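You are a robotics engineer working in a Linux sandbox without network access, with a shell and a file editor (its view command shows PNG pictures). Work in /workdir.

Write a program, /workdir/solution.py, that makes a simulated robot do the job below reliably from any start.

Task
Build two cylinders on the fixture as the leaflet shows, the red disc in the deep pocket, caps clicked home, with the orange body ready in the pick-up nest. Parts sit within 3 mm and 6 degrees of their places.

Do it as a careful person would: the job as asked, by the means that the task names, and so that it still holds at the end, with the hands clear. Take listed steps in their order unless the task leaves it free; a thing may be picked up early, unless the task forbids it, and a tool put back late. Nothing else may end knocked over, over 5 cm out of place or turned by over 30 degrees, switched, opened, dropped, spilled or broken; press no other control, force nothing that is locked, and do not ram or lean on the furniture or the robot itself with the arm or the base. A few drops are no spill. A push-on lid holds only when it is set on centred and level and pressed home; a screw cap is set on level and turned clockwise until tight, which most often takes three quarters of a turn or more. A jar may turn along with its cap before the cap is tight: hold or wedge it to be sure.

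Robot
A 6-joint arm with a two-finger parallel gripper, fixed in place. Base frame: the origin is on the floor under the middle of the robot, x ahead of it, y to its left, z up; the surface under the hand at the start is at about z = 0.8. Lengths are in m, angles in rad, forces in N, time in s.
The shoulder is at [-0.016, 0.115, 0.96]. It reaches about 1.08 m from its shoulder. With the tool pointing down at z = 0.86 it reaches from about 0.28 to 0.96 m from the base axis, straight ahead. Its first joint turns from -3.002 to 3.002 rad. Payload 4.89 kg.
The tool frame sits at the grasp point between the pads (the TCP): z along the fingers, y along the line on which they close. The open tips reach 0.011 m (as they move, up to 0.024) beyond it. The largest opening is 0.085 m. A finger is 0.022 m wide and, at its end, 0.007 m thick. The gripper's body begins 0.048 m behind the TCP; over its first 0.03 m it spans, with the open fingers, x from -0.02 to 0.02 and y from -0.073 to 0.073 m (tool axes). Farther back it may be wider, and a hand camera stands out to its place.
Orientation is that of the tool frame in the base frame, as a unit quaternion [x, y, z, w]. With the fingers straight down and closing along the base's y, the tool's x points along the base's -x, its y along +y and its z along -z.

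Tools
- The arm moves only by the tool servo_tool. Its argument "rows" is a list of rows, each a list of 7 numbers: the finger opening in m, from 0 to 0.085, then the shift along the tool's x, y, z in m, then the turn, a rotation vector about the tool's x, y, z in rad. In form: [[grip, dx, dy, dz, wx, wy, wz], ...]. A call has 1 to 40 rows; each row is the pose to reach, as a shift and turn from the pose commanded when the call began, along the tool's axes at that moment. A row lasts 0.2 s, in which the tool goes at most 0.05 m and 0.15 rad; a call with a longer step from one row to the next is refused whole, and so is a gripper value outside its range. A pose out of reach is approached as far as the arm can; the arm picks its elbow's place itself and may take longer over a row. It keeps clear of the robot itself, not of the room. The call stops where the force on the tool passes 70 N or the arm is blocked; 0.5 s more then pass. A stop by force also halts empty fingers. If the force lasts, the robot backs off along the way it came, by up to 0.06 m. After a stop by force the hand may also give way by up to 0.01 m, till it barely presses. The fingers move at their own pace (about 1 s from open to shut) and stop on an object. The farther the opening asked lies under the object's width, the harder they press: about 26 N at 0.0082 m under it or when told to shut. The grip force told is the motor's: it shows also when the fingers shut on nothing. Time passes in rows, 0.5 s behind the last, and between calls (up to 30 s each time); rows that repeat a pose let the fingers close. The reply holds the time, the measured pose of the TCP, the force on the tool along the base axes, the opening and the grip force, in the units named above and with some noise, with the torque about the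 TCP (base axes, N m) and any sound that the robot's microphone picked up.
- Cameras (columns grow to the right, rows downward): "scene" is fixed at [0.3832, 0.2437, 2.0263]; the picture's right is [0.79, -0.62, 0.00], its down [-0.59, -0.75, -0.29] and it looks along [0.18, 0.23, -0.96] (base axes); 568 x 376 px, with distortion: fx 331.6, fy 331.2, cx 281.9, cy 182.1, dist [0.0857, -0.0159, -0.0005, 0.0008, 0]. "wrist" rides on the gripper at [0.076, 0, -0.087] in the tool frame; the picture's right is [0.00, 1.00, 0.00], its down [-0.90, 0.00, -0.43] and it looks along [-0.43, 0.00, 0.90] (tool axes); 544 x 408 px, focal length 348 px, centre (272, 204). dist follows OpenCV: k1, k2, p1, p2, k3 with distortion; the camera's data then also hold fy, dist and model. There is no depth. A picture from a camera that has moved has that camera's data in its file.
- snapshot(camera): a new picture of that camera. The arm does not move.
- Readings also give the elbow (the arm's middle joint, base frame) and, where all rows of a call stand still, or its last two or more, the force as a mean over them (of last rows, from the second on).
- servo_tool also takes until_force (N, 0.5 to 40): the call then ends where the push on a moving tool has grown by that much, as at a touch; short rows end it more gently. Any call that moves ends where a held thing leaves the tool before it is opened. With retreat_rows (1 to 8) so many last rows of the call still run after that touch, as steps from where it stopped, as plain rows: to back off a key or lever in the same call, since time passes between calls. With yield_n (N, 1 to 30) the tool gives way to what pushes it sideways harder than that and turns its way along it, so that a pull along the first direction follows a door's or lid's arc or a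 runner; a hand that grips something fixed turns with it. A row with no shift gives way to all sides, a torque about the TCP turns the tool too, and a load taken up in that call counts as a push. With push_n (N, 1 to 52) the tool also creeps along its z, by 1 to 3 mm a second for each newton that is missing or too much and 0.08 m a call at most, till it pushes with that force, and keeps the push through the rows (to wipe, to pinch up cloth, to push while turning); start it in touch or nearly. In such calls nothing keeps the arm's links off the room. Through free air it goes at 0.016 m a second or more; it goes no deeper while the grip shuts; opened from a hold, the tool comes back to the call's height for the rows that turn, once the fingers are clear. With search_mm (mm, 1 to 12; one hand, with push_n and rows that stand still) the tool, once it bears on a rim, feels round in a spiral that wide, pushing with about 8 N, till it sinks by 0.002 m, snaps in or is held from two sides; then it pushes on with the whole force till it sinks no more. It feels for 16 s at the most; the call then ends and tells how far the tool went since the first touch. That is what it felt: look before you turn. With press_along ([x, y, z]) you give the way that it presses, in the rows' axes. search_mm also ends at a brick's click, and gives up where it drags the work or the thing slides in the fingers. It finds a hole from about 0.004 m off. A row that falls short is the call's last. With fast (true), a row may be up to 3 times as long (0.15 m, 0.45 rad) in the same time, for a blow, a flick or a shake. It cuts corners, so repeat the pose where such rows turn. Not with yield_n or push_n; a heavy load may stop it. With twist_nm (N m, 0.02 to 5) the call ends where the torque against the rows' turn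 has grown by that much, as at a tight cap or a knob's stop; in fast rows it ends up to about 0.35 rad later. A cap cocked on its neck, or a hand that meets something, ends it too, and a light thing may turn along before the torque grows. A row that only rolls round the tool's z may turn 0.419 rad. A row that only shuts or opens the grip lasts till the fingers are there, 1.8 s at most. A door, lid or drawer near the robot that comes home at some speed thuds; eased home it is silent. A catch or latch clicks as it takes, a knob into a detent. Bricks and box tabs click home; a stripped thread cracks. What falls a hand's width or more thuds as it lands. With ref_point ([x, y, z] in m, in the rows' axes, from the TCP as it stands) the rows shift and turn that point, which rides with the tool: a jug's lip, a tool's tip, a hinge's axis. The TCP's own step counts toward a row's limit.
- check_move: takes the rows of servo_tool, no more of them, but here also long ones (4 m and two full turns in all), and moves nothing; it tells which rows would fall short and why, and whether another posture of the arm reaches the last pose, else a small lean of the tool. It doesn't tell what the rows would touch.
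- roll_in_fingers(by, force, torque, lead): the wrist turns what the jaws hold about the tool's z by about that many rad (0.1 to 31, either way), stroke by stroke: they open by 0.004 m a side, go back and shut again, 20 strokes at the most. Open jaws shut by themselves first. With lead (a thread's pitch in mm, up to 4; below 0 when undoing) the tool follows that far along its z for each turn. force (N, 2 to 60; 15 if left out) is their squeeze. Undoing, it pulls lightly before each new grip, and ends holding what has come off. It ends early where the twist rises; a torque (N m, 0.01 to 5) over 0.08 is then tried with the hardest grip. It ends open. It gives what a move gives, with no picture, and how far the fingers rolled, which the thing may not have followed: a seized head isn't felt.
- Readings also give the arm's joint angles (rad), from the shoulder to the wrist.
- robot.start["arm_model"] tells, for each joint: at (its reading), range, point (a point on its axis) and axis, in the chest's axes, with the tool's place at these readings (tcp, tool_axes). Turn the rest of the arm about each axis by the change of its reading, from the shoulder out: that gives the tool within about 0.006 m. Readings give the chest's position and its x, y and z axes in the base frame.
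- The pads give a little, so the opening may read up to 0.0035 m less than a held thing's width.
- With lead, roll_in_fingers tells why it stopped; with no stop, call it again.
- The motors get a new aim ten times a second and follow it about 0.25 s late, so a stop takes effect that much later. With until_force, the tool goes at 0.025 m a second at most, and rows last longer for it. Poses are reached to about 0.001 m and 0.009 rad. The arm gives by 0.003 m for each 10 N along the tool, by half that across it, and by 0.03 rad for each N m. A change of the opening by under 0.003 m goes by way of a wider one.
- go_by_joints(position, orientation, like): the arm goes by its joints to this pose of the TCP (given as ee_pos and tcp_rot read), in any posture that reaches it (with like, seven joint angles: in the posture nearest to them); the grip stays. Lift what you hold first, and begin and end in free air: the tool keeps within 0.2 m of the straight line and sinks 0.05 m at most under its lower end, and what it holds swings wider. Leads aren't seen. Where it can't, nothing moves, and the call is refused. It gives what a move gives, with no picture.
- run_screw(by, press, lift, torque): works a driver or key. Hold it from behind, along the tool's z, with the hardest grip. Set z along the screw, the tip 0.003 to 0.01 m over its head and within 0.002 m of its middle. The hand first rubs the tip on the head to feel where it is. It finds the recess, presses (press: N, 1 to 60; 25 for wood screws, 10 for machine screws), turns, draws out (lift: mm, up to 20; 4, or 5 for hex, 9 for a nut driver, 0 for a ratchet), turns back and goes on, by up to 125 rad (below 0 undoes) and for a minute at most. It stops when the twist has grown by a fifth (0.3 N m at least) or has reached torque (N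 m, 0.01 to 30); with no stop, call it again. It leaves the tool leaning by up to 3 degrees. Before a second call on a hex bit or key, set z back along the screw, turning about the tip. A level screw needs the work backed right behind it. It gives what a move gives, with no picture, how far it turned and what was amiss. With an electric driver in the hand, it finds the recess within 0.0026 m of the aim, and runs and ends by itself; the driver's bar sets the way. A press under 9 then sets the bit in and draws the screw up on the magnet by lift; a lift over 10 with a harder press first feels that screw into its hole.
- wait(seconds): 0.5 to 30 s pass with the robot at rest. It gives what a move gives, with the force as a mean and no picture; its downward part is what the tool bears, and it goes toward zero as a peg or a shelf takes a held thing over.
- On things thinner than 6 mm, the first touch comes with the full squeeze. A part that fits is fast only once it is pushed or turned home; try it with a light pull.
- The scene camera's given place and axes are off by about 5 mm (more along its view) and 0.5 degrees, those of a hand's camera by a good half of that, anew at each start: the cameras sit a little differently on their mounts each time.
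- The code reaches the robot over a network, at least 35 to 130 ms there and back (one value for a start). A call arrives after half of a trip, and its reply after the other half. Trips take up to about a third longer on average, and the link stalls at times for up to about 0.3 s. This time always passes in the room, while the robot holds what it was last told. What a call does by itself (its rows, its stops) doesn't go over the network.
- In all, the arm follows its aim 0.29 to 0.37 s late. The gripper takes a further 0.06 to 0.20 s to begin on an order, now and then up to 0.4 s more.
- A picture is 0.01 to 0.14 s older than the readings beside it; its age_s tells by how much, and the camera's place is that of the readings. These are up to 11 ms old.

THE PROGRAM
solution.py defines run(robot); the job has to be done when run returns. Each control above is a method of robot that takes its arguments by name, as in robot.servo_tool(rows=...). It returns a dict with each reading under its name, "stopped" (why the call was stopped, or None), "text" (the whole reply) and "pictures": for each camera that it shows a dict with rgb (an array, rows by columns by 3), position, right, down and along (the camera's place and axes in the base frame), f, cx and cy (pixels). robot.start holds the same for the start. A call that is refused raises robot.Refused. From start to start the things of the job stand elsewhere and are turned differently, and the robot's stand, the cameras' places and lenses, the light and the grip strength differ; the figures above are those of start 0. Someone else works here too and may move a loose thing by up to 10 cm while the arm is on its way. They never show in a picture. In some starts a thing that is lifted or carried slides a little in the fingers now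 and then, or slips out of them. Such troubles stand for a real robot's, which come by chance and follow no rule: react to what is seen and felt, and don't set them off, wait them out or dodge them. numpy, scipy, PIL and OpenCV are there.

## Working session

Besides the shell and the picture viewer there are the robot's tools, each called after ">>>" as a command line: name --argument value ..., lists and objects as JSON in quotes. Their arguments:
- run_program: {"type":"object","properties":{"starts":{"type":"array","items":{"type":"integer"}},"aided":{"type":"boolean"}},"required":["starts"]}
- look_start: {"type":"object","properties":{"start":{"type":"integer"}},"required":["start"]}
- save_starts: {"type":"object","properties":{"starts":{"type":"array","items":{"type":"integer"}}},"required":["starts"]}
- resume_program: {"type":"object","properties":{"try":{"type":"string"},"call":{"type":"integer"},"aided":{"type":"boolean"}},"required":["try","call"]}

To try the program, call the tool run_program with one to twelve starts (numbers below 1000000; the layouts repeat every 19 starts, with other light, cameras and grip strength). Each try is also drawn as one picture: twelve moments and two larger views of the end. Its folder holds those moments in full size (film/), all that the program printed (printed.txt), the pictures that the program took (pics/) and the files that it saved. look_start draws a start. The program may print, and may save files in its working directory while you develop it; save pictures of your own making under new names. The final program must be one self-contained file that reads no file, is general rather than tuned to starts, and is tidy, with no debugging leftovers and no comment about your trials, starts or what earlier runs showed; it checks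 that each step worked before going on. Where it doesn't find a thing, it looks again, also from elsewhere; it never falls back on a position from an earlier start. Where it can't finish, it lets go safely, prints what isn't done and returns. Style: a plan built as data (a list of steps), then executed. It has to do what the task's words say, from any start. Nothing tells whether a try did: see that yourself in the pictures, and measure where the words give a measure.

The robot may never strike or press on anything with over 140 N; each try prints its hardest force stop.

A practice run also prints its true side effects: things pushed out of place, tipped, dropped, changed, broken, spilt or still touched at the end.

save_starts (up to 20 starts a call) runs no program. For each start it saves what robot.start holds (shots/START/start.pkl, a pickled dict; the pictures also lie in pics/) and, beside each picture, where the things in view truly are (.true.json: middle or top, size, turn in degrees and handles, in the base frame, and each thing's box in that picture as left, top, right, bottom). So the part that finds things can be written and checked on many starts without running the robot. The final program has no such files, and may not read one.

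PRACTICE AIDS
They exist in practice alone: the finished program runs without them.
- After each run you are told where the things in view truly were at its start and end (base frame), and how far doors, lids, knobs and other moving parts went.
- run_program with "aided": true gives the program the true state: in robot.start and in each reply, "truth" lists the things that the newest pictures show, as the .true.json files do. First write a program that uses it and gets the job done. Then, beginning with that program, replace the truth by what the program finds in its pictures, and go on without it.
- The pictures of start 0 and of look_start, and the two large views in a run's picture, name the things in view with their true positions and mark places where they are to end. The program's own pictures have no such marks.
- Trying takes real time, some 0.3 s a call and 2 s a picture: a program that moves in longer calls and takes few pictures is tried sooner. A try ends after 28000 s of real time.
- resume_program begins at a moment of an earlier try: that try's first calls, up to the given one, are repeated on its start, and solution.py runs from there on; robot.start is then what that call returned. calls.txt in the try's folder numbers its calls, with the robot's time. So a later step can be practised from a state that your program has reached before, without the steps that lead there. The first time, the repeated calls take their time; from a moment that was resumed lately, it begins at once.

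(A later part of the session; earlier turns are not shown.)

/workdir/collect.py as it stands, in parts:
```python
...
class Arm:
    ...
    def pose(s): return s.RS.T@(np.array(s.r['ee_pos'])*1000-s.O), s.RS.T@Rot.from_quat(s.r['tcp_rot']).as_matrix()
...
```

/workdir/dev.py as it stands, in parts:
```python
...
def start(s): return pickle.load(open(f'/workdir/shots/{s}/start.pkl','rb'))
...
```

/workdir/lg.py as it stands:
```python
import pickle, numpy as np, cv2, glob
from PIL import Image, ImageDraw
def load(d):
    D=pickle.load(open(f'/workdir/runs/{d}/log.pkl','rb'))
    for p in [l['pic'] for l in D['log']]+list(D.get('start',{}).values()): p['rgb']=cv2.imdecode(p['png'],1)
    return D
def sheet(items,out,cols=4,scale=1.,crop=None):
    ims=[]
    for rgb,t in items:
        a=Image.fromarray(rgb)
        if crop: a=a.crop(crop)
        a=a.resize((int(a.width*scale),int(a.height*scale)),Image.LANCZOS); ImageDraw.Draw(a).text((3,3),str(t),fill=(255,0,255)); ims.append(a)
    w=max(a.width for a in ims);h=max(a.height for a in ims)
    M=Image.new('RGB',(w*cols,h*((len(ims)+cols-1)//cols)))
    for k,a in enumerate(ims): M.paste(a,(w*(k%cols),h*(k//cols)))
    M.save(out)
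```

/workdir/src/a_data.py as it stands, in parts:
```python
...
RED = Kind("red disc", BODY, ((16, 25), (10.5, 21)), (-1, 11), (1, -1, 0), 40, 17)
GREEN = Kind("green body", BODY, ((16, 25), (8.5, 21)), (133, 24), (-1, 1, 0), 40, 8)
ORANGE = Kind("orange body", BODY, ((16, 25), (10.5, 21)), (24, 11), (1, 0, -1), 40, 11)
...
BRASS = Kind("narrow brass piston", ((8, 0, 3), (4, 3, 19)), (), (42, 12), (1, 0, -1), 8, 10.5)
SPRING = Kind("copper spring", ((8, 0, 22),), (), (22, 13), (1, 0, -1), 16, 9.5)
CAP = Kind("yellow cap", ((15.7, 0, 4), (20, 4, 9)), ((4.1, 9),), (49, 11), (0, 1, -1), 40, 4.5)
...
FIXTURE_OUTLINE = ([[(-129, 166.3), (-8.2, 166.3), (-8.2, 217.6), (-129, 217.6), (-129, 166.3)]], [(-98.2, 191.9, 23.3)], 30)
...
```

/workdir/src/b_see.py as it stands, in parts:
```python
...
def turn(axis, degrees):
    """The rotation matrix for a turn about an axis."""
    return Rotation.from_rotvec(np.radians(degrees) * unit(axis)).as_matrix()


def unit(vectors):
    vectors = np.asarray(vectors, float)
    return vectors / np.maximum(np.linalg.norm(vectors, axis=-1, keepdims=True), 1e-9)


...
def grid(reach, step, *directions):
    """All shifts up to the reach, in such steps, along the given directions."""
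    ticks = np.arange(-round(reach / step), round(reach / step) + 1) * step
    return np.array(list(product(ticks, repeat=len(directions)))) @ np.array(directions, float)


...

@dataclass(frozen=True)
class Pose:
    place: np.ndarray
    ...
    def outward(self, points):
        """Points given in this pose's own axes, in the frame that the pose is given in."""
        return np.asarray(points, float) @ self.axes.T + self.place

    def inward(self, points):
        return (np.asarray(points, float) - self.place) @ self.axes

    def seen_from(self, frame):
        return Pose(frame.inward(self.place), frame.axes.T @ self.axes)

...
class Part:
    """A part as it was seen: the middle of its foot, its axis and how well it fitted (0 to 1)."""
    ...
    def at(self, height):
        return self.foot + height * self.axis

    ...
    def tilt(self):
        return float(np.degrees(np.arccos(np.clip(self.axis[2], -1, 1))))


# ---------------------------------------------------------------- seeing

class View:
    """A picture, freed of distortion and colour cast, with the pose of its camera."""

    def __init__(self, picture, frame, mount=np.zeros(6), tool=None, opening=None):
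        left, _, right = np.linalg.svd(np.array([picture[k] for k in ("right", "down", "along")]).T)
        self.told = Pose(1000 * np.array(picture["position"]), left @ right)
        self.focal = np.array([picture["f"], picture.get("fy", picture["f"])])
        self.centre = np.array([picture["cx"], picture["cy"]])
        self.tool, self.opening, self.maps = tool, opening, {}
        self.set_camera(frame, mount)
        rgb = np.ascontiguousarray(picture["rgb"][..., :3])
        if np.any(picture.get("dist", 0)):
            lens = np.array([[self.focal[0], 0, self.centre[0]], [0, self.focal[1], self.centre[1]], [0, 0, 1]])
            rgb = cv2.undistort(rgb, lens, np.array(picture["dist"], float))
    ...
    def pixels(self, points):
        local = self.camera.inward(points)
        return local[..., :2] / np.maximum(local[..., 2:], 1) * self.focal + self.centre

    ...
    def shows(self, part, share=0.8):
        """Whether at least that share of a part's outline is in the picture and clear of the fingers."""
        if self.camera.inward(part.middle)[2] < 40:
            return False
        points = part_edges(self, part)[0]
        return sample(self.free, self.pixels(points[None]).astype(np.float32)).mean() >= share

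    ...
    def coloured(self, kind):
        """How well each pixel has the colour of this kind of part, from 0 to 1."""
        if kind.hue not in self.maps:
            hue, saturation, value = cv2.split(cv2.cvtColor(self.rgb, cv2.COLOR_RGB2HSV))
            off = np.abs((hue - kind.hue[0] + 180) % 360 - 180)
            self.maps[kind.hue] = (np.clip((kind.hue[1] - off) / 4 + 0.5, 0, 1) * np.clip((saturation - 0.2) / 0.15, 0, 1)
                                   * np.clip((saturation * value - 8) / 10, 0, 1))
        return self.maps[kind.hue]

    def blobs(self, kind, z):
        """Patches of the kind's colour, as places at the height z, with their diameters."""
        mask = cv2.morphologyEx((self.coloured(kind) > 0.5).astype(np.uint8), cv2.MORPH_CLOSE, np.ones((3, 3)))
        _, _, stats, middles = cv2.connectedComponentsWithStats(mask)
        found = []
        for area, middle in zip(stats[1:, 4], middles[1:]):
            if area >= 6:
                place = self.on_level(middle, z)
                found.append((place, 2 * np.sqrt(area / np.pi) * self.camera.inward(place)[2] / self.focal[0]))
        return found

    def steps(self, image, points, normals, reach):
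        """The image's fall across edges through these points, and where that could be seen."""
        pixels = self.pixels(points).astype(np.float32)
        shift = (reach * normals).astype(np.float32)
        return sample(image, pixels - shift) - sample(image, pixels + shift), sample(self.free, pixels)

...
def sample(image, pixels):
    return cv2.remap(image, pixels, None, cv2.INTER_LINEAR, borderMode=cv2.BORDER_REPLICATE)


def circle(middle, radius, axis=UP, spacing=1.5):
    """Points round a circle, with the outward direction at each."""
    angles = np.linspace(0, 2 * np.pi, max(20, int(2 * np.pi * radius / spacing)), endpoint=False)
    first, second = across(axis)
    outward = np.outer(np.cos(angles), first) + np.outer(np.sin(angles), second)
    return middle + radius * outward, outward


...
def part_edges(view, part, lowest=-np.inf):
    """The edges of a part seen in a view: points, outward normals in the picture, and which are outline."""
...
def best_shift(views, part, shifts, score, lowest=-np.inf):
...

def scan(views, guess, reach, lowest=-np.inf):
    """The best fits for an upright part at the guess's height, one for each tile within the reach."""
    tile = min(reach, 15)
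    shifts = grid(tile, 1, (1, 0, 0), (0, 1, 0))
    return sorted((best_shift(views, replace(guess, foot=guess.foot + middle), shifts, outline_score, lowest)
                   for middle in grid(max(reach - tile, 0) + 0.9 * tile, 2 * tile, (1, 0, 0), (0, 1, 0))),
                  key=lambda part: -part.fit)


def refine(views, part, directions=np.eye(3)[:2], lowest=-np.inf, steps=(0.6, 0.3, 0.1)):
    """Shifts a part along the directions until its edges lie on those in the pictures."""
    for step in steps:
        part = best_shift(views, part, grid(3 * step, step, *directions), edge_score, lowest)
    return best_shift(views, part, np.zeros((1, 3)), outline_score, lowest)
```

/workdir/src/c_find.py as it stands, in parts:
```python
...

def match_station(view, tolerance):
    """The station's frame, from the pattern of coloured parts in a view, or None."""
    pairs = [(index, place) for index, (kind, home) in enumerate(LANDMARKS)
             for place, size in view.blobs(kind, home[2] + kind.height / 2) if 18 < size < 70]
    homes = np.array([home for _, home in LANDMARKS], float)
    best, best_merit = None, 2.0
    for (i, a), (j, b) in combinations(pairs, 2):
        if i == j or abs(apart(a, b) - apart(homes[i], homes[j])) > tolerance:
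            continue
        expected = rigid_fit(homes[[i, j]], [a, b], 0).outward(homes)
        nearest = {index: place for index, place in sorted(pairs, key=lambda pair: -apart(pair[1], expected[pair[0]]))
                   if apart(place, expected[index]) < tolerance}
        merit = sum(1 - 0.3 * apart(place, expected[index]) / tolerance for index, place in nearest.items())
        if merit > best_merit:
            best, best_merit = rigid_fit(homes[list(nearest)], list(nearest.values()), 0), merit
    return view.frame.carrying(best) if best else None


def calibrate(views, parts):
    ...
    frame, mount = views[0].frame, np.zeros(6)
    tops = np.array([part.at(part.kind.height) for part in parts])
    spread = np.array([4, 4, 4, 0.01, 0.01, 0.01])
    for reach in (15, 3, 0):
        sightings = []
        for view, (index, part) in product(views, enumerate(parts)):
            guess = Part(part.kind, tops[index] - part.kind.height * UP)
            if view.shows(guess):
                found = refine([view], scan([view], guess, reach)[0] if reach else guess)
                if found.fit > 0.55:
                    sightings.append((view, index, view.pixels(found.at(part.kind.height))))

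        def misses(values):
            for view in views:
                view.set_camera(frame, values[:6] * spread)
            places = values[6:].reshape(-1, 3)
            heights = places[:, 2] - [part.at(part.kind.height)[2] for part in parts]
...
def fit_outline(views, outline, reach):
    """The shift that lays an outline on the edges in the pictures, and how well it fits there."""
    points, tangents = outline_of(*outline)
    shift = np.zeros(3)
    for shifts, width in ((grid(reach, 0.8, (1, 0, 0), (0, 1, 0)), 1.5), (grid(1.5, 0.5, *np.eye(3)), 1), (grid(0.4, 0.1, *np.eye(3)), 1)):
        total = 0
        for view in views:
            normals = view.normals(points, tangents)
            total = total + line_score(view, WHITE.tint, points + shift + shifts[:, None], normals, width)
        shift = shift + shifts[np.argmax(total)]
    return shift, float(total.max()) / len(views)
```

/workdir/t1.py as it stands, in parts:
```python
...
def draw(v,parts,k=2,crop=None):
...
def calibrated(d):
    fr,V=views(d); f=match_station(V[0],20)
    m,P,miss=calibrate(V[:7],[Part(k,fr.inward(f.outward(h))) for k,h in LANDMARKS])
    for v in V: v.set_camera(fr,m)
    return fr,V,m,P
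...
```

View /workdir/tmp/a.png

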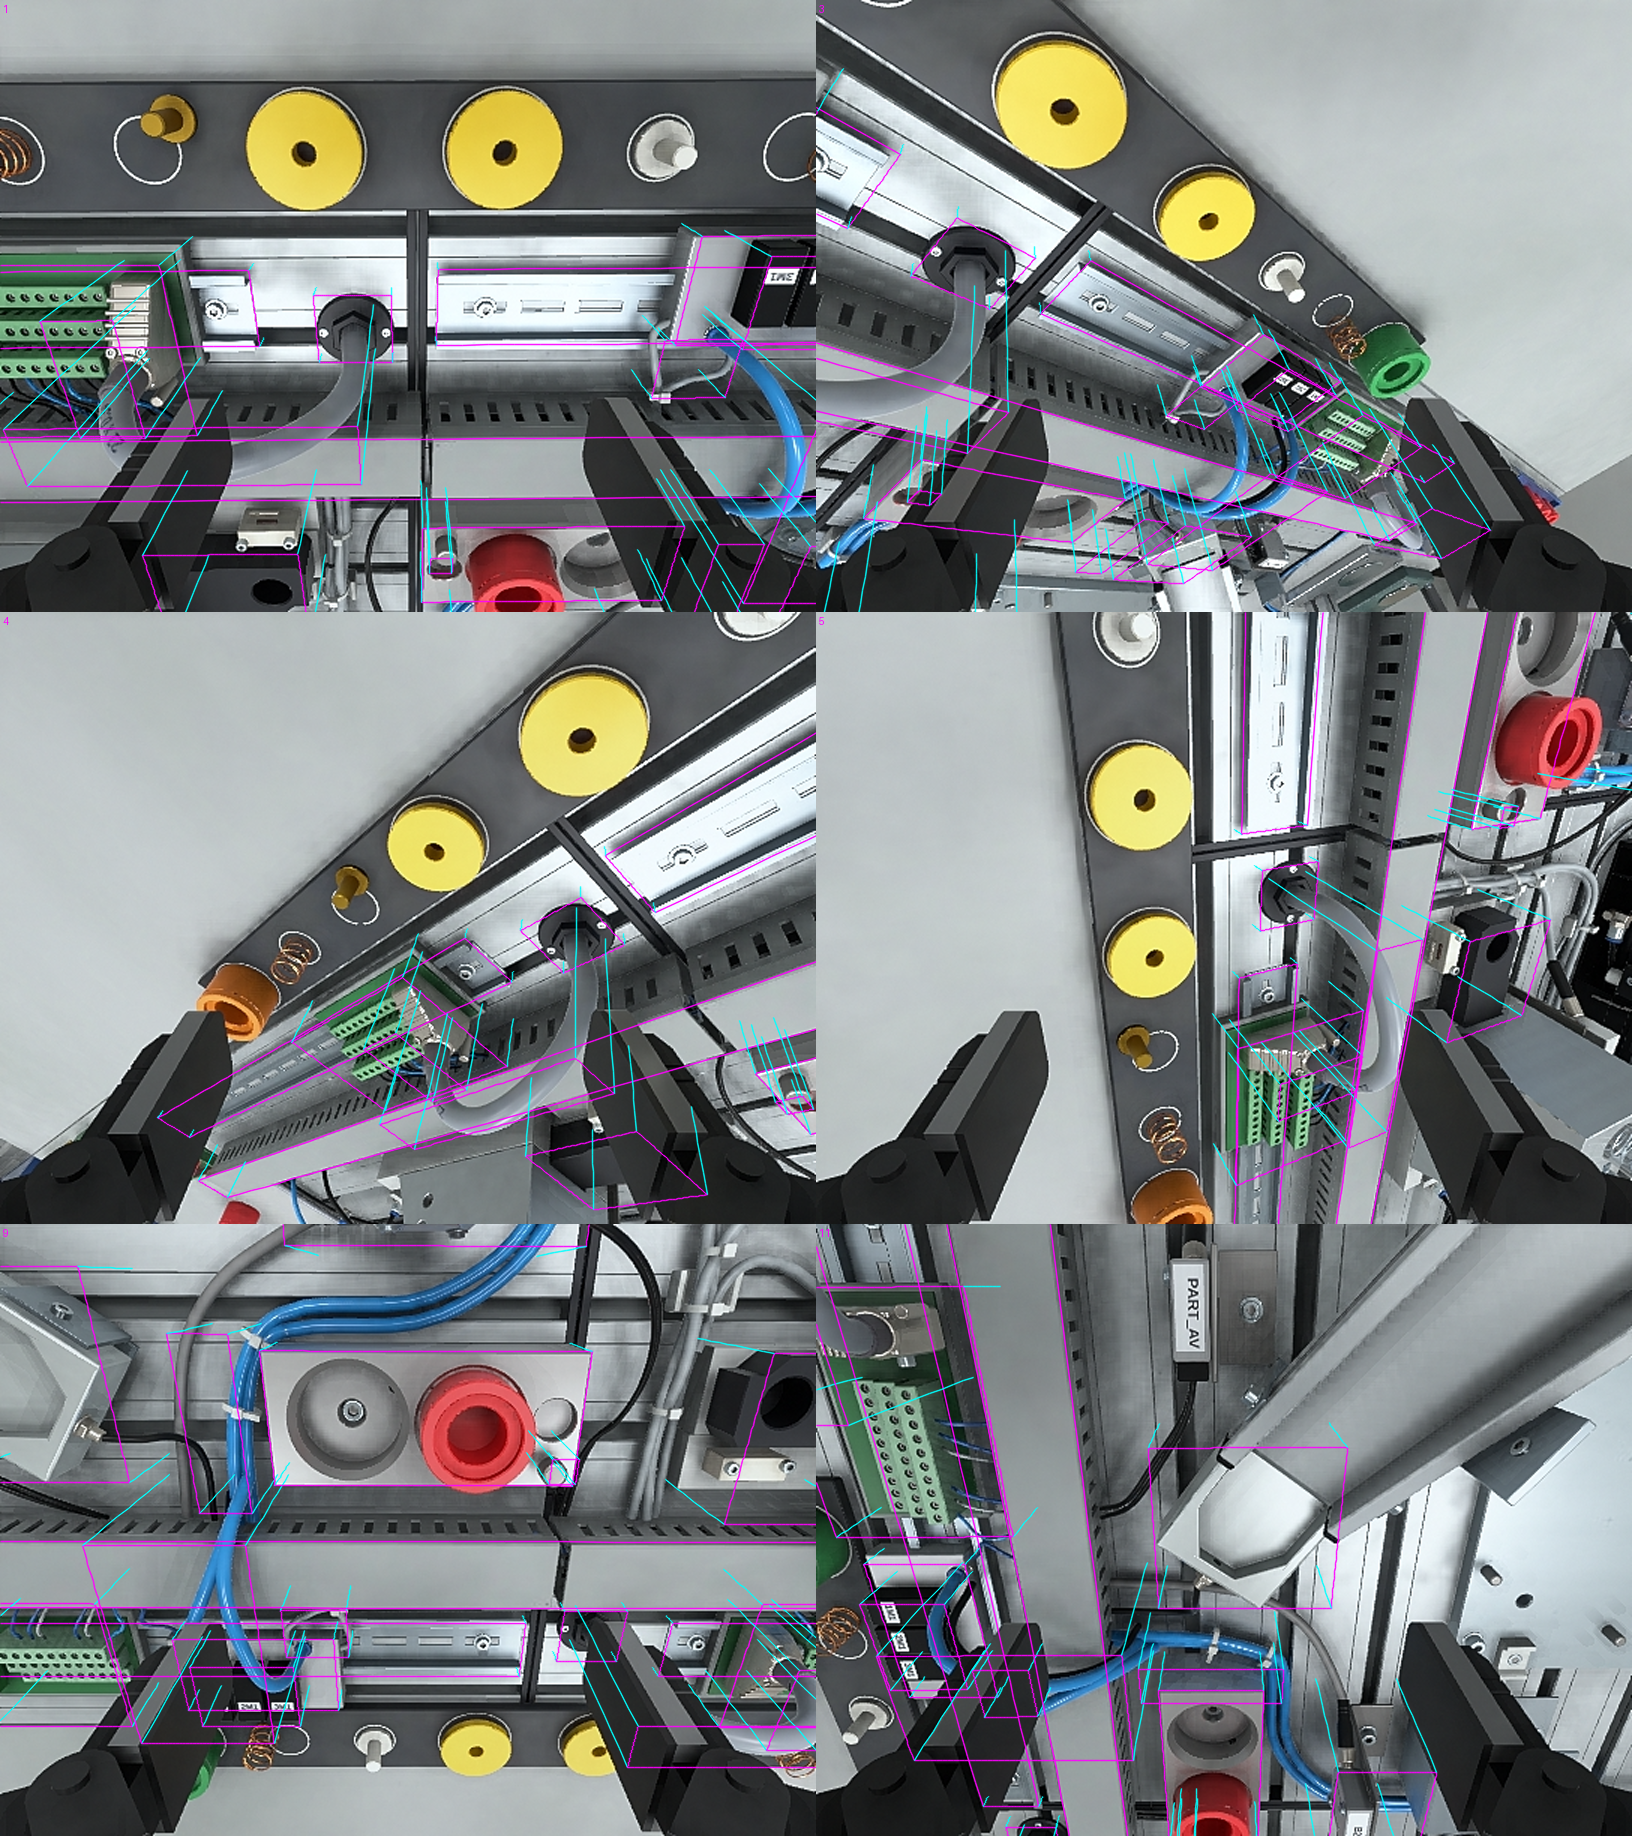

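```bash
cd /workdir; sed -i 's/"hoses by the fixture": .*/"hoses by the fixture": (-152, -132, 143, 225, 15),/; s/"pin": .*/"pin": (-18, -8, 172, 183, 38),/; s/"magazine": .*/"magazine": (100, 220, 158, 270, 130),\n    "spring tube": (120, 156, 182, 218, 330),/' src/a_data.py; cat > t10.py <<'E'
from t1 import *
it=[]
for d in (1,14,16):
    fr,V,m,P=calibrated(f'012_start{d}'); F=[v for v in V if v.tag=='fix']; s,_=fit_outline(F,FIXTURE_OUTLINE,14)
    G={v.tag:v for v in V}
    for t in ('after 0','top 1','top 2','top 5','top 6','after 7'):
        v=G[t]; c=np.array([-98.2,191.8,39] if int(t[-1])<4 else [-50.6,191.7,52])+s
        it.append((draw(v,[],3,(c,45)),f'{d} {t}'))
sheet(it,'tmp/a.png',6)
for d in (1,3,7,12,14,16):
    fr,V,m,P=calibrated(f'012_start{d}'); o=[]
    for k,K in ((0,RED),(2,SPRING),(3,CAP),(4,GREEN),(5,BRASS),(8,ORANGE)):
        vs=[v for v in V if v.tag==f'side {k}']
        if not vs: continue
        v=vs[0]; tool=[w for w in V if w.tag==f'hover {k}'][0].tool.seen_from(fr); p=scan([v],Part(K,np.array([*tool.place[:2],27 if k==0 else 7])),8)[0]
        pts,N,ol=part_edges(v,p); px=(v.pixels(pts[ol])-2.2*N[ol])[None].astype(np.float32); h=sample(cv2.cvtColor(v.rgb,cv2.COLOR_RGB2HSV),px)[0]
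        o.append(f"{K.name[:6]} h{np.percentile((h[:,0]+60)%360-60,[10,90]).round()} s{np.percentile(h[:,1],[10,50]).round(2)}")
    print(d,*o)
E
python t10.py
```

```text
Traceback (most recent call last):
  File "/workdir/t10.py", line 7, in <module>
    v=G[t]; c=np.array([-98.2,191.8,39] if int(t[-1])<4 else [-50.6,191.7,52])+s
      ~^^^
KeyError: 'after 7'
```

View /workdir/tmp/a.png

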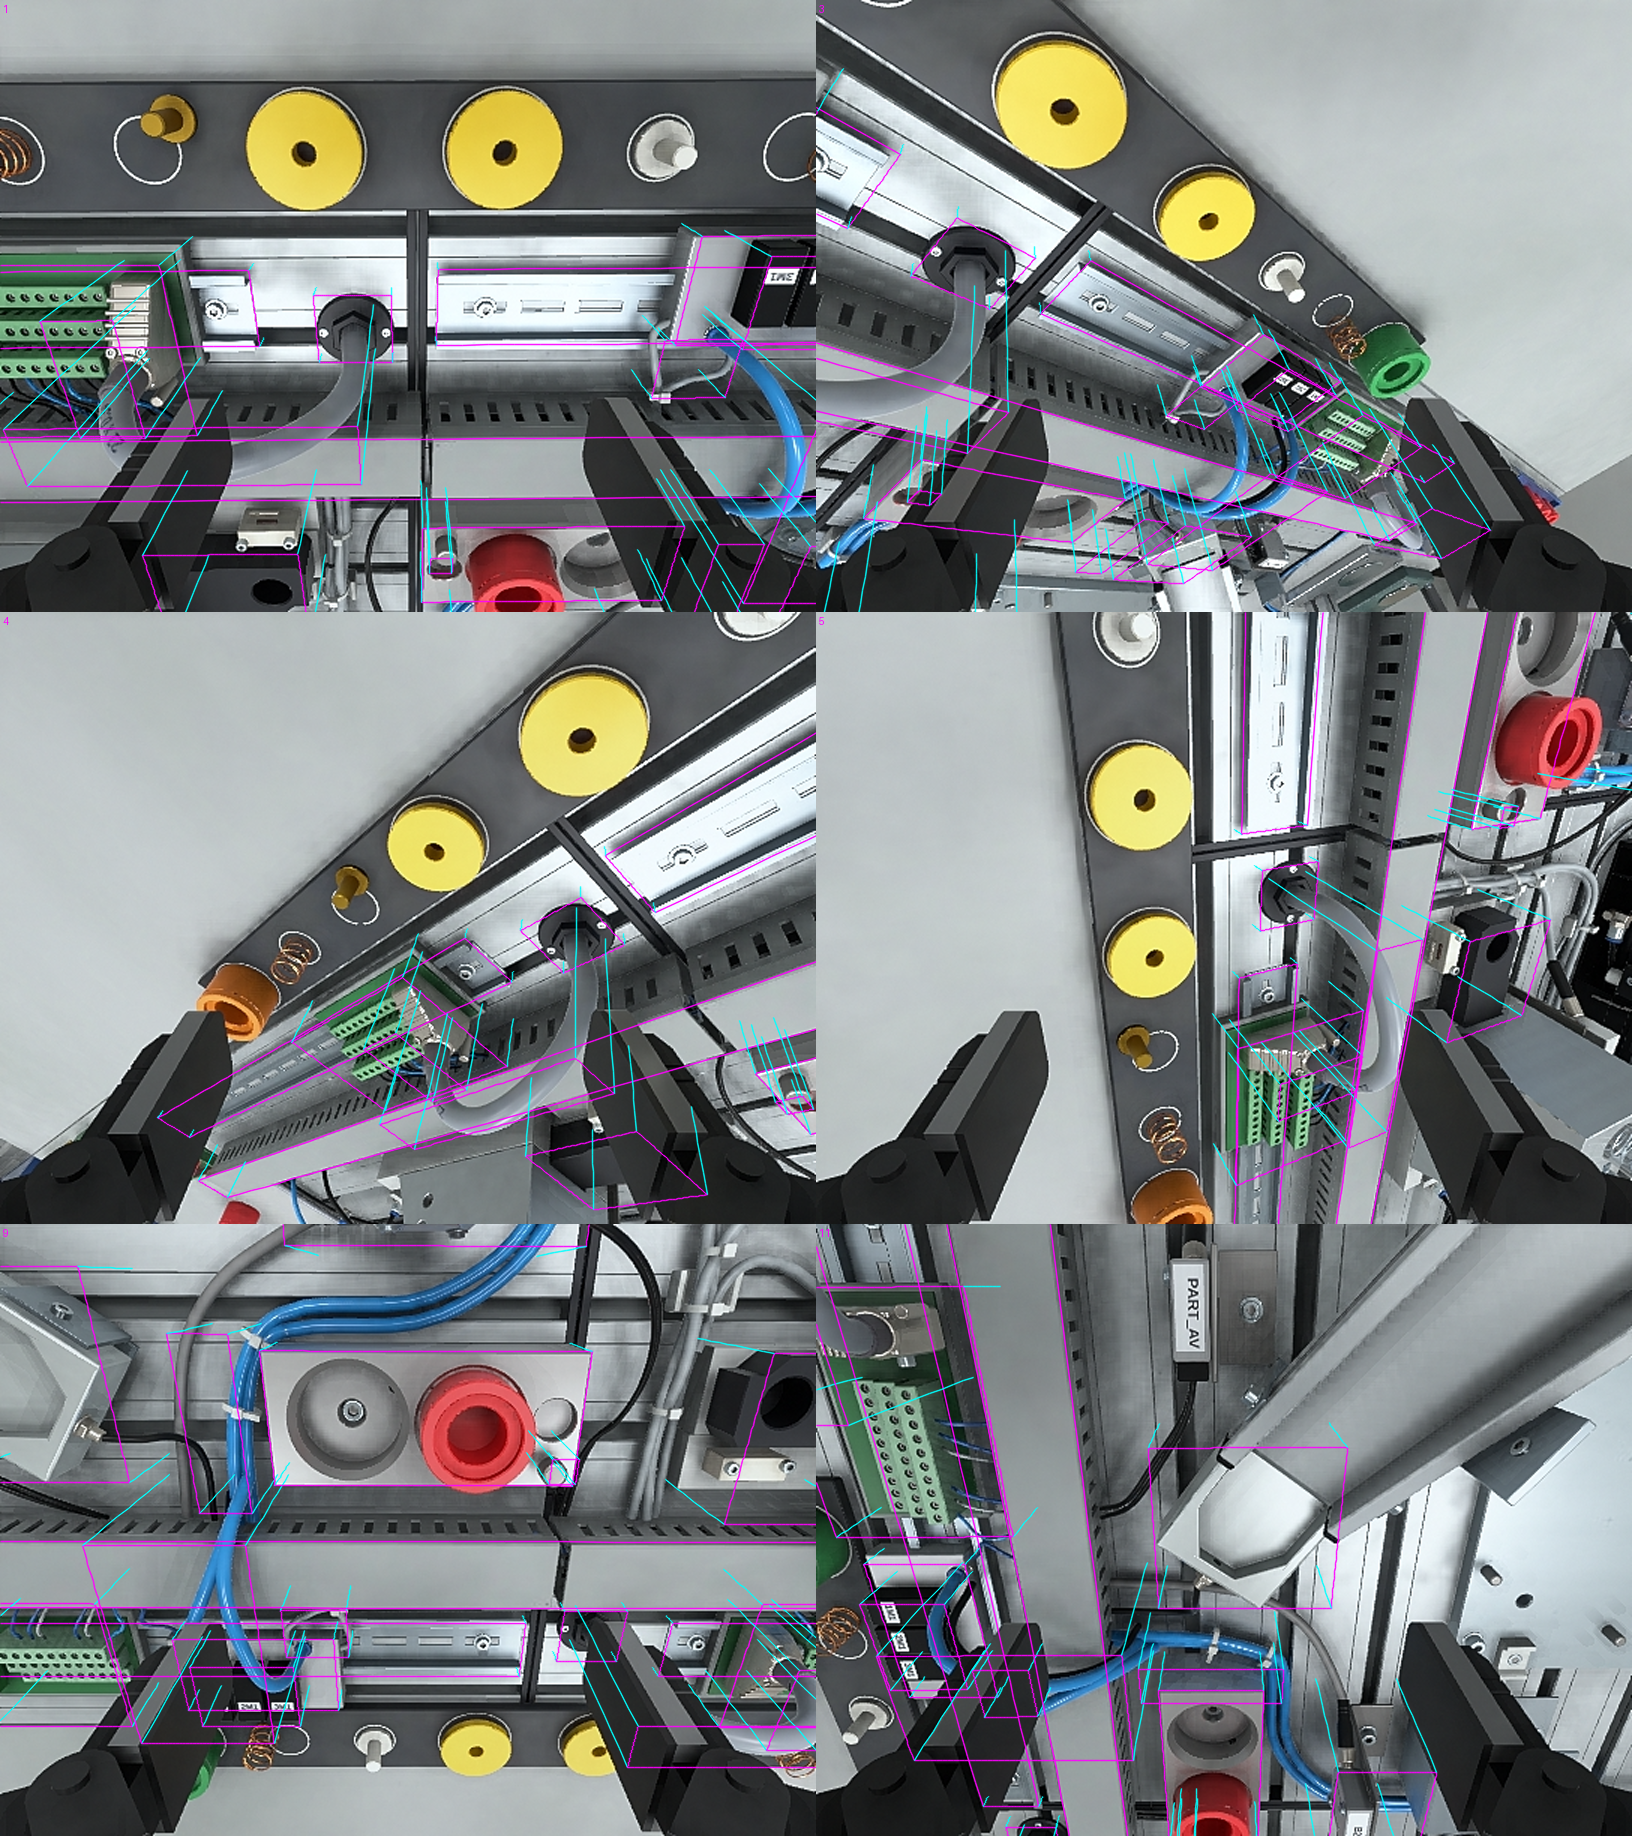

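```bash
cd /workdir; sed -i "s/'top 6','after 7')/'top 6','after 4')/; s/for d in (1,14,16):/for d in (1,14):/" t10.py; python t10.py
```

```text
1 red di h[-2.  5.] s[0.4  0.47] copper h[21. 27.] s[0.46 0.55] yellow h[44. 53.] s[0.49 0.52] green  h[132. 135.] s[0.32 0.36] narrow h[39. 53.] s[0.18 0.37] orange h[21. 33.] s[0.55 0.57]
3 red di h[ -2. 138.] s[0.44 0.6 ] copper h[22. 25.] s[0.49 0.56] yellow h[45. 46.] s[0.6  0.66] green  h[131. 134.] s[0.38 0.41] narrow h[40. 45.] s[0.58 0.67]
7 red di h[-1. 79.] s[0.02 0.28] copper h[ 21. 267.] s[0.01 0.03] yellow h[23. 94.] s[0.02 0.59] green  h[122. 182.] s[0.02 0.37] narrow h[ 35. 233.] s[0.02 0.18] orange h[-25. 268.] s[0.01 0.04]
12 red di h[ -1. 209.] s[0.42 0.51] copper h[21. 24.] s[0.47 0.52]
14 red di h[-2. 46.] s[0.48 0.58] copper h[20. 24.] s[0.45 0.57] yellow h[44. 45.] s[0.6  0.66] green  h[131. 133.] s[0.33 0.4 ] narrow h[41. 42.] s[0.61 0.67]
16 red di h[-3.  1.] s[0.34 0.49] copper h[22. 24.] s[0.49 0.56] yellow h[45. 49.] s[0.49 0.54] green  h[133. 135.] s[0.33 0.38] narrow h[39. 51.] s[0.18 0.34] orange h[20. 30.] s[0.56 0.61]
```

View /workdir/tmp/a.png

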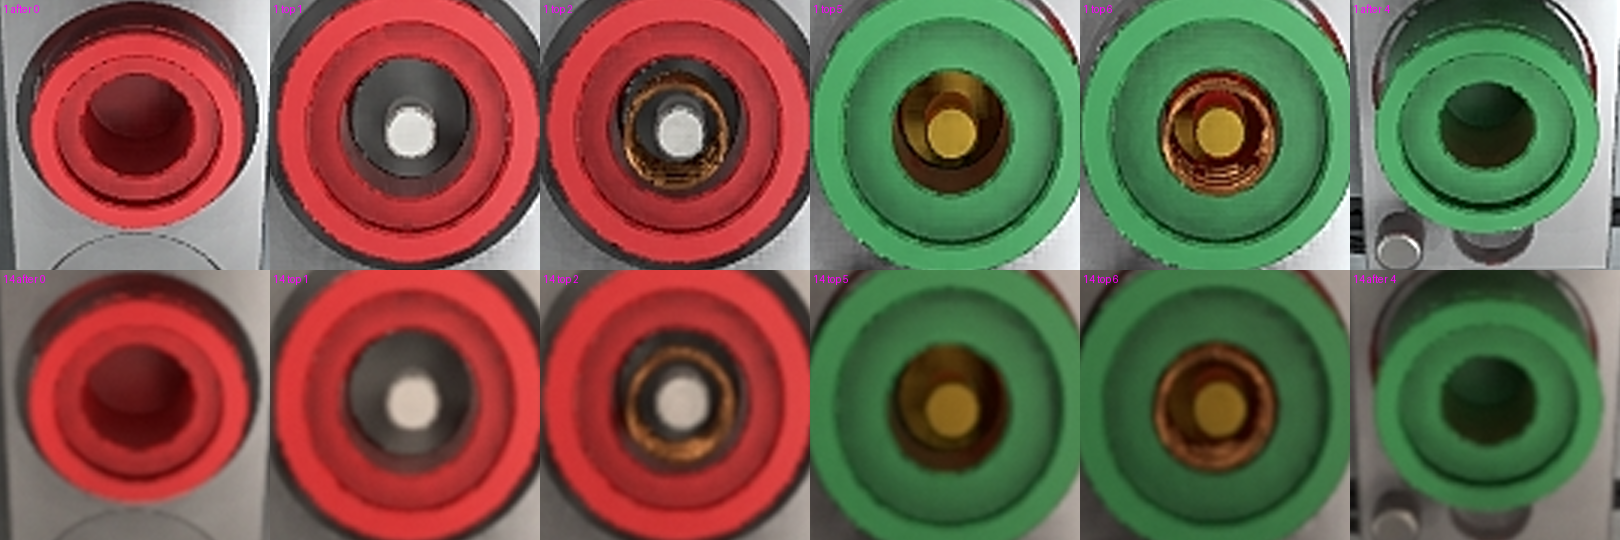

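```bash
cd /workdir; cat > src/a_data.py <<'E'
"""Builds two practice cylinders on the fixture and puts the orange body in the pick-up nest.

Lengths are in mm and angles in degrees. Unless said otherwise, places are given in the station's
frame: x along the parts rail from the green body to the orange one, y from the rail toward the
fixture, z up from the table. That frame is found anew from the pictures at every start.
"""

from dataclasses import dataclass, field, replace
from functools import cached_property
from itertools import combinations, product

import cv2
import numpy as np
from scipy.optimize import least_squares
from scipy.spatial.transform import Rotation

AXES = np.eye(3)
LEVEL, UP = AXES[:2], AXES[2]


# ---------------------------------------------------------------- the parts and the station

@dataclass(frozen=True)
class Kind:
    """A sort of part: its shape from the foot up, its colour and where it is held."""

    name: str
    stack: tuple        # its cylinders, as radius, bottom and top; the last one is gripped
    pinch: float        # height of the fingertips above its foot
    tint: tuple         # weights of red, green and blue that make it stand out
    hue: tuple = ()     # middle, half width and least saturation; empty for white
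    rings: tuple = ()   # further circles seen from above, as radius and height
    gleam: tuple = ()   # in a bore: the height of its top, a bright radius there and the dark ones beside it

    @property
    def height(self):
        return self.stack[-1][2]

    @property
    def width(self):
        return 2 * self.stack[-1][0]

    @property
    def radius(self):
        return max(cylinder[0] for cylinder in self.stack)


RED = Kind("red disc", ((20, 0, 25),), 18, (1, -1, 0), (-1, 11, 0.27), rings=((16, 25), (10.5, 21)))
GREEN = Kind("green body", ((20, 0, 25),), 12, (-1, 1, 0), (133, 24, 0.2), rings=((16, 25), (8.5, 21)))
ORANGE = Kind("orange body", ((20, 0, 25),), 13, (1, 0, -1), (24, 11, 0.3), rings=((16, 25), (10.5, 21)))
WHITE = Kind("wide white piston", ((10, 0, 3), (4, 3, 19)), 11, (0.3, 0.4, 0.3), gleam=(21, 2.8, 5.3))
BRASS = Kind("narrow brass piston", ((8, 0, 3), (4, 3, 19)), 11, (1, 0, -1), (42, 12, 0.2), gleam=(21, 2.8, 5.3))
SPRING = Kind("copper spring", ((7.7, 0, 22),), 9.5, (1, 0, -1), (22, 13, 0.2), gleam=(26.5, 7, 5, 9))
CAP = Kind("yellow cap", ((15.7, 0, 4), (20, 4, 9)), 4.5, (0, 1, -1), (49, 11, 0.27), rings=((4.1, 9),))
RECESS = 4


@dataclass(frozen=True)
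class Site:
    """A place for a body: the middle of its floor, the height of its rim and the hand's yaw there."""

    name: str
    floor: tuple
    rim: float
    yaw: float = 0


DEEP = Site("deep pocket", (-98.2, 191.8, 14), 30)
SHALLOW = Site("shallow pocket", (-50.5, 191.7, 27), 30)
NEST = Site("pick-up nest", (-222.2, 208.7, 30), 38.3, -45)


@dataclass(frozen=True)
class Step:
    action: str
    kind: Kind
    home: tuple     # where the station's layout has the part, which is where the looking begins
    site: Site

    def __str__(self):
        return f"{self.kind.name} to the {self.site.name}"


PLAN = [
    Step("seat", RED, SHALLOW.floor, DEEP),
    Step("insert", WHITE, (-93, 0, 7), DEEP),
    Step("insert", SPRING, (-143, 0, 7), DEEP),
    Step("close", CAP, (-35, 0, 7), DEEP),
    Step("seat", GREEN, (-201, 0, 7), SHALLOW),
    Step("insert", BRASS, (93, 0, 7), SHALLOW),
    Step("insert", SPRING, (143, 0, 7), SHALLOW),
    Step("close", CAP, (35, 0, 7), SHALLOW),
    Step("seat", ORANGE, (201, 0, 7), NEST),
]
LANDMARKS = [step for step in PLAN if step.action != "insert"]

# Edges seen from above: lines, circles (x, y, radius) and their height.
FIXTURE_OUTLINE = ([[(-129, 166.3), (-8.2, 166.3), (-8.2, 217.6), (-129, 217.6), (-129, 166.3)]], [(-98.2, 191.9, 23.3)], 30)
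NEST_OUTLINE = ([[(-237, 186.7), (-215, 170.4), (-183.4, 213.3), (-205, 229.3)],
                 [(-243, 197), (-231, 188.1), (-209, 187.4), (-198.4, 202.6), (-204.9, 223.4), (-217, 232.3)]], [], 38.3)

# What the hand has to keep clear of: x from, x to, y from, y to, top.
HARDWARE = {
    "parts rail": (-235, 235, -23, 23, 7),
    "left mounting rail": (-450, -14, 47, 82, 7.5),
    "right mounting rail": (62, 450, 47, 82, 7.5),
    "valve plate": (-193, -112, 31, 78, 16),
    "valves": (-180, -130, 34, 72, 30),
    "valve lead": (-135, -104, 72, 100, 22),
    "left terminals": (-310, -215, 36, 110, 32),
    "left plug and cable": (-400, -275, 45, 92, 82),
    "right terminals": (85, 182, 35, 110, 32),
    "right plug": (92, 115, 45, 92, 55),
    "cable gland": (5, 37, 58, 90, 8),
    "cable": (13, 115, 66, 88, 82),
    "duct": (-450, 450, 110, 143, 35),
    "hoses": (-185, -130, 68, 160, 72),
    "hoses by the fixture": (-152, -132, 143, 225, 15),
    "fixture": (-129, -8, 166, 218, 30),
    "pin": (-18, -8, 172, 183, 38),
    "nest": (-255, -183, 170, 245, 38),
    "slide": (-330, -255, 215, 320, 90),
    "upper slide": (-450, -330, 270, 450, 220),
    "sensor": (-110, -25, 250, 295, 62),
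    "ejector": (45, 110, 158, 220, 50),
    "magazine": (100, 220, 158, 270, 130),
    "spring tube": (120, 156, 182, 218, 330),
    "left trays": (-700, -470, -60, 300, 50),
    "right trays": (440, 700, -60, 300, 50),
}
GATE = (-75, -45)           # the stretch of x where the duct is crossed, between the hoses and the cable
BARE_TABLE = (-60, -115)    # where a part is stood up again
TRAVEL_HEIGHT = 125

# Poses of the hand for pictures: place, yaw and pitch.
OVERVIEW = ((0, 20, 260), 90)
SURVEY = [
    OVERVIEW, ((170, -40, 240), 90), ((60, 0, 190), 0), ((0, -20, 130), 0), ((-70, 0, 125), 0, 25), ((-170, -40, 240), 90),
    ((-60, 0, 190), 180), ((70, 0, 125), 180, 25), ((-45, -10, 125), 180), ((0, 50, 125), 90), ((-55, 120, 140), 90),
    ((-80, 90, 140), 180), ((-70, 185, 140), 90), ((-205, 185, 140), 90), ((-205, 185, 140), 0), ((-60, 175, 140), 0),
    ((-30, 90, 140), 0), ((-55, 70, 140), -70),
]
E
python - <<'E'
s=open('/workdir/src/b_see.py').read()
s=s.replace('''@dataclass(frozen=True)
class Part:''','''def hand(place, yaw, pitch=0):
    """A pose of the tool. At yaw 0 the fingers close along y; a pitch above 0 lifts the hand camera."""
    return Pose(np.array(place, float), turn(UP, yaw) @ np.diag([-1, 1, -1]) @ turn((0, 1, 0), pitch))


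def hand_angles(pose):
    """The yaw, within the wrist's range, and the pitch of a pose of the tool."""
    yaw = np.degrees(np.arctan2(-pose.axes[0, 1], pose.axes[1, 1]))
    return (yaw + 120) % 360 - 120, np.degrees(np.arctan2(pose.axes[2, 0], -pose.axes[2, 2]))


@dataclass(frozen=True)
class Part:''')
s=s.replace('''        return float(np.degrees(np.arccos(np.clip(self.axis[2], -1, 1))))
''','''        return float(np.degrees(np.arccos(np.clip(self.axis[2], -1, 1))))

    @cached_property
    def rims(self):
        """Points on the rims of its cylinders."""
        return np.concatenate([circle(self.at(height), radius, self.axis, 3)[0]
                               for radius, *ends in self.kind.stack for height in ends])

    def turned(self, axis):
        """The part turned about its middle to this axis."""
        return Part(self.kind, self.middle - self.kind.height / 2 * unit(axis), unit(axis), self.fit)

    def seen_from(self, frame):
        return Part(self.kind, frame.inward(self.foot), self.axis @ frame.axes, self.fit)

    def carried_by(self, frame):
        return Part(self.kind, frame.outward(self.foot), frame.axes @ self.axis, self.fit)
''')
i=s.index('        if kind.hue not in self.maps:'); j=s.index('    def blobs')
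s=s[:i]+'''        if kind.hue not in self.maps:
            hue, saturation, value = cv2.split(cv2.cvtColor(self.rgb, cv2.COLOR_RGB2HSV))
            if kind.hue:
                middle, spread, least = kind.hue
                off = np.abs((hue - middle + 180) % 360 - 180)
                tests = (spread - off) / 4 + 0.5, (saturation - least) / 0.15, (saturation * value - 8) / 10
            else:
                tests = ((0.3 - saturation) / 0.1,)
            self.maps[kind.hue] = np.clip(tests, 0, 1).prod(0)
        return self.maps[kind.hue]

'''+s[j:]
s=s.replace("grid(tile, 1, (1, 0, 0), (0, 1, 0))","grid(tile, 1, *LEVEL)").replace("2 * tile, (1, 0, 0), (0, 1, 0))","2 * tile, *LEVEL)").replace("directions=np.eye(3)[:2]","directions=LEVEL")
i=s.index("def scan("); j=s.index("def refine(")
s=s[:i]+'''def scan(views, guess, reach, lowest=-np.inf):
    """The best fit for a part that stands like the guess, at its height and within the reach."""
    return best_shift(views, guess, grid(reach, 1, *LEVEL), outline_score, lowest)


'''+s[j:]
s=s.replace('''        pixels = self.pixels(points).astype(np.float32)
        shift = (reach * normals).astype(np.float32)
''','''        pixels, shift = self.pixels(points), reach * normals
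''').replace("cv2.remap(image, pixels, None,","cv2.remap(image, pixels.astype(np.float32), None,").replace("self.pixels(points[None]).astype(np.float32))","self.pixels(points[None]))")
open('/workdir/src/b_see.py','w').write(s)
s=open('/workdir/src/c_find.py').read()
s=s.replace('''for index, (kind, home) in enumerate(LANDMARKS)
             for place, size in view.blobs(kind, home[2] + kind.height / 2) if''','''for index, step in enumerate(LANDMARKS)
             for place, size in view.blobs(step.kind, step.home[2] + step.kind.height / 2) if''')
s=s.replace("[home for _, home in LANDMARKS]","[step.home for step in LANDMARKS]").replace("scan([view], guess, reach)[0]","scan([view], guess, reach)").replace("(1, 0, 0), (0, 1, 0))","*LEVEL)").replace("*np.eye(3)","*AXES")
s=s.replace("def match_station(view, tolerance):","def match_station(view, tolerance, least):").replace("from the pattern of coloured parts in a view, or None.","from the pattern of at least so many coloured parts in a view, or None.").replace("best, best_merit = None, 2.0","best, best_merit = None, least - 1")
open('/workdir/src/c_find.py','w').write(s)
E
cat > t3.py <<'E'
from t1 import *
import json
BASE=Pose(np.array([0,0,800.]),np.eye(3))
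for s in range(19):
    S=pickle.load(open(f'shots/{s}/start.pkl','rb'))
    v=View(S['pictures']['scene'],BASE); f=match_station(v,25,4)
    if f is None: print(s,None); continue
    r=lambda p:int(np.hypot(*f.outward(p)[:2]))
    print(s,[match_station(v,25,n) is not None for n in (4,5)],'tcp',f.inward(np.array(S['ee_pos'])*1000).round(),'yaw',np.round(hand_angles(Pose(0,f.axes.T@Rotation.from_quat(S['tcp_rot']).as_matrix()))),'r',r(NEST.floor),r(DEEP.floor),r(SHALLOW.floor),r((*BARE_TABLE,0)),r((-280,-100,0)))
print(S['arm_model'])
E
python t3.py
```

```text
0 [True, True] tcp [-250.  -55.  358.] yaw [45.  0.] r 825 823 833 538 516
1 [True, True] tcp [  99. -240.  344.] yaw [45.  0.] r 784 799 815 539 470
2 [True, True] tcp [-383. -151.  257.] yaw [45.  0.] r 918 916 927 630 608
3 [True, True] tcp [-255.  -78.  310.] yaw [46.  0.] r 894 898 911 619 582
4 [True, False] tcp [-143. -253.  310.] yaw [45. -0.] r 888 890 902 608 577
5 [True, True] tcp [  64. -237.  322.] yaw [45.  0.] r 932 938 951 659 620
6 [True, True] tcp [  86. -324.  282.] yaw [45.  0.] r 885 894 908 621 571
7 [True, False] tcp [-296. -293.  329.] yaw [46.  0.] r 939 932 940 639 633
8 [True, True] tcp [ 287. -331.  258.] yaw [45.  0.] r 844 825 830 525 547
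9 [True, True] tcp [-507. -135.  345.] yaw [45.  0.] r 885 896 911 626 571
10 [True, True] tcp [-410. -320.  296.] yaw [45.  0.] r 924 914 921 619 619
11 [True, True] tcp [-129. -160.  257.] yaw [45.  0.] r 838 834 843 546 530
12 [True, True] tcp [-295.   21.  277.] yaw [46.  0.] r 831 834 847 556 520
13 [True, True] tcp [ 128. -328.  285.] yaw [45.  0.] r 884 894 908 622 571
14 None
15 [True, False] tcp [-176. -137.  330.] yaw [45.  0.] r 783 776 786 488 477
16 [True, True] tcp [-397. -104.  296.] yaw [46.  0.] r 820 807 813 511 519
17 [True, True] tcp [-368. -156.  286.] yaw [45.  0.] r 879 870 878 577 574
18 [True, False] tcp [ 134. -141.  360.] yaw [46.  0.] r 775 763 770 468 474
{'at': [-0.16057, -0.08657, 0.0, 1.61111, 1.52472, 1.5708, -0.16109], 'range': [[-2.96706, 2.96706], [-1.65806, 1.95477], [0.0, 0.0], [0.03491, 2.86234], [-1.15192, 4.76475], [-2.96706, 2.96706], [-3.05433, 3.05433]], 'point': [[0.06, 0.0, 0.0], [0.0821, 0.1362, 0.0], [0.0821, 0.1362, 0.0], [0.0248, 0.0128, 0.4234], [0.4114, -0.0498, 0.4416], [0.4317, 0.0756, 0.4416], [0.5304, 0.0596, 0.3416]], 'axis': [[0.0, 0.0, 1.0], [0.1599, 0.9871, 0.0], [0.0, 0.0, 0.0], [0.1599, 0.9871, 0.0], [-0.1599, -0.9871, 0.0], [-0.9871, 0.1599, -0.0003], [0.0003, -0.0001, -1.0]], 'slides': [False, False, False, False, False, False, False], 'tcp': [0.5304, 0.0595, 0.1996], 'tool_axes': [[-1.0, -0.0005, -0.0003], [-0.0005, 1.0, -0.0001], [0.0003, -0.0001, -1.0]]}
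```

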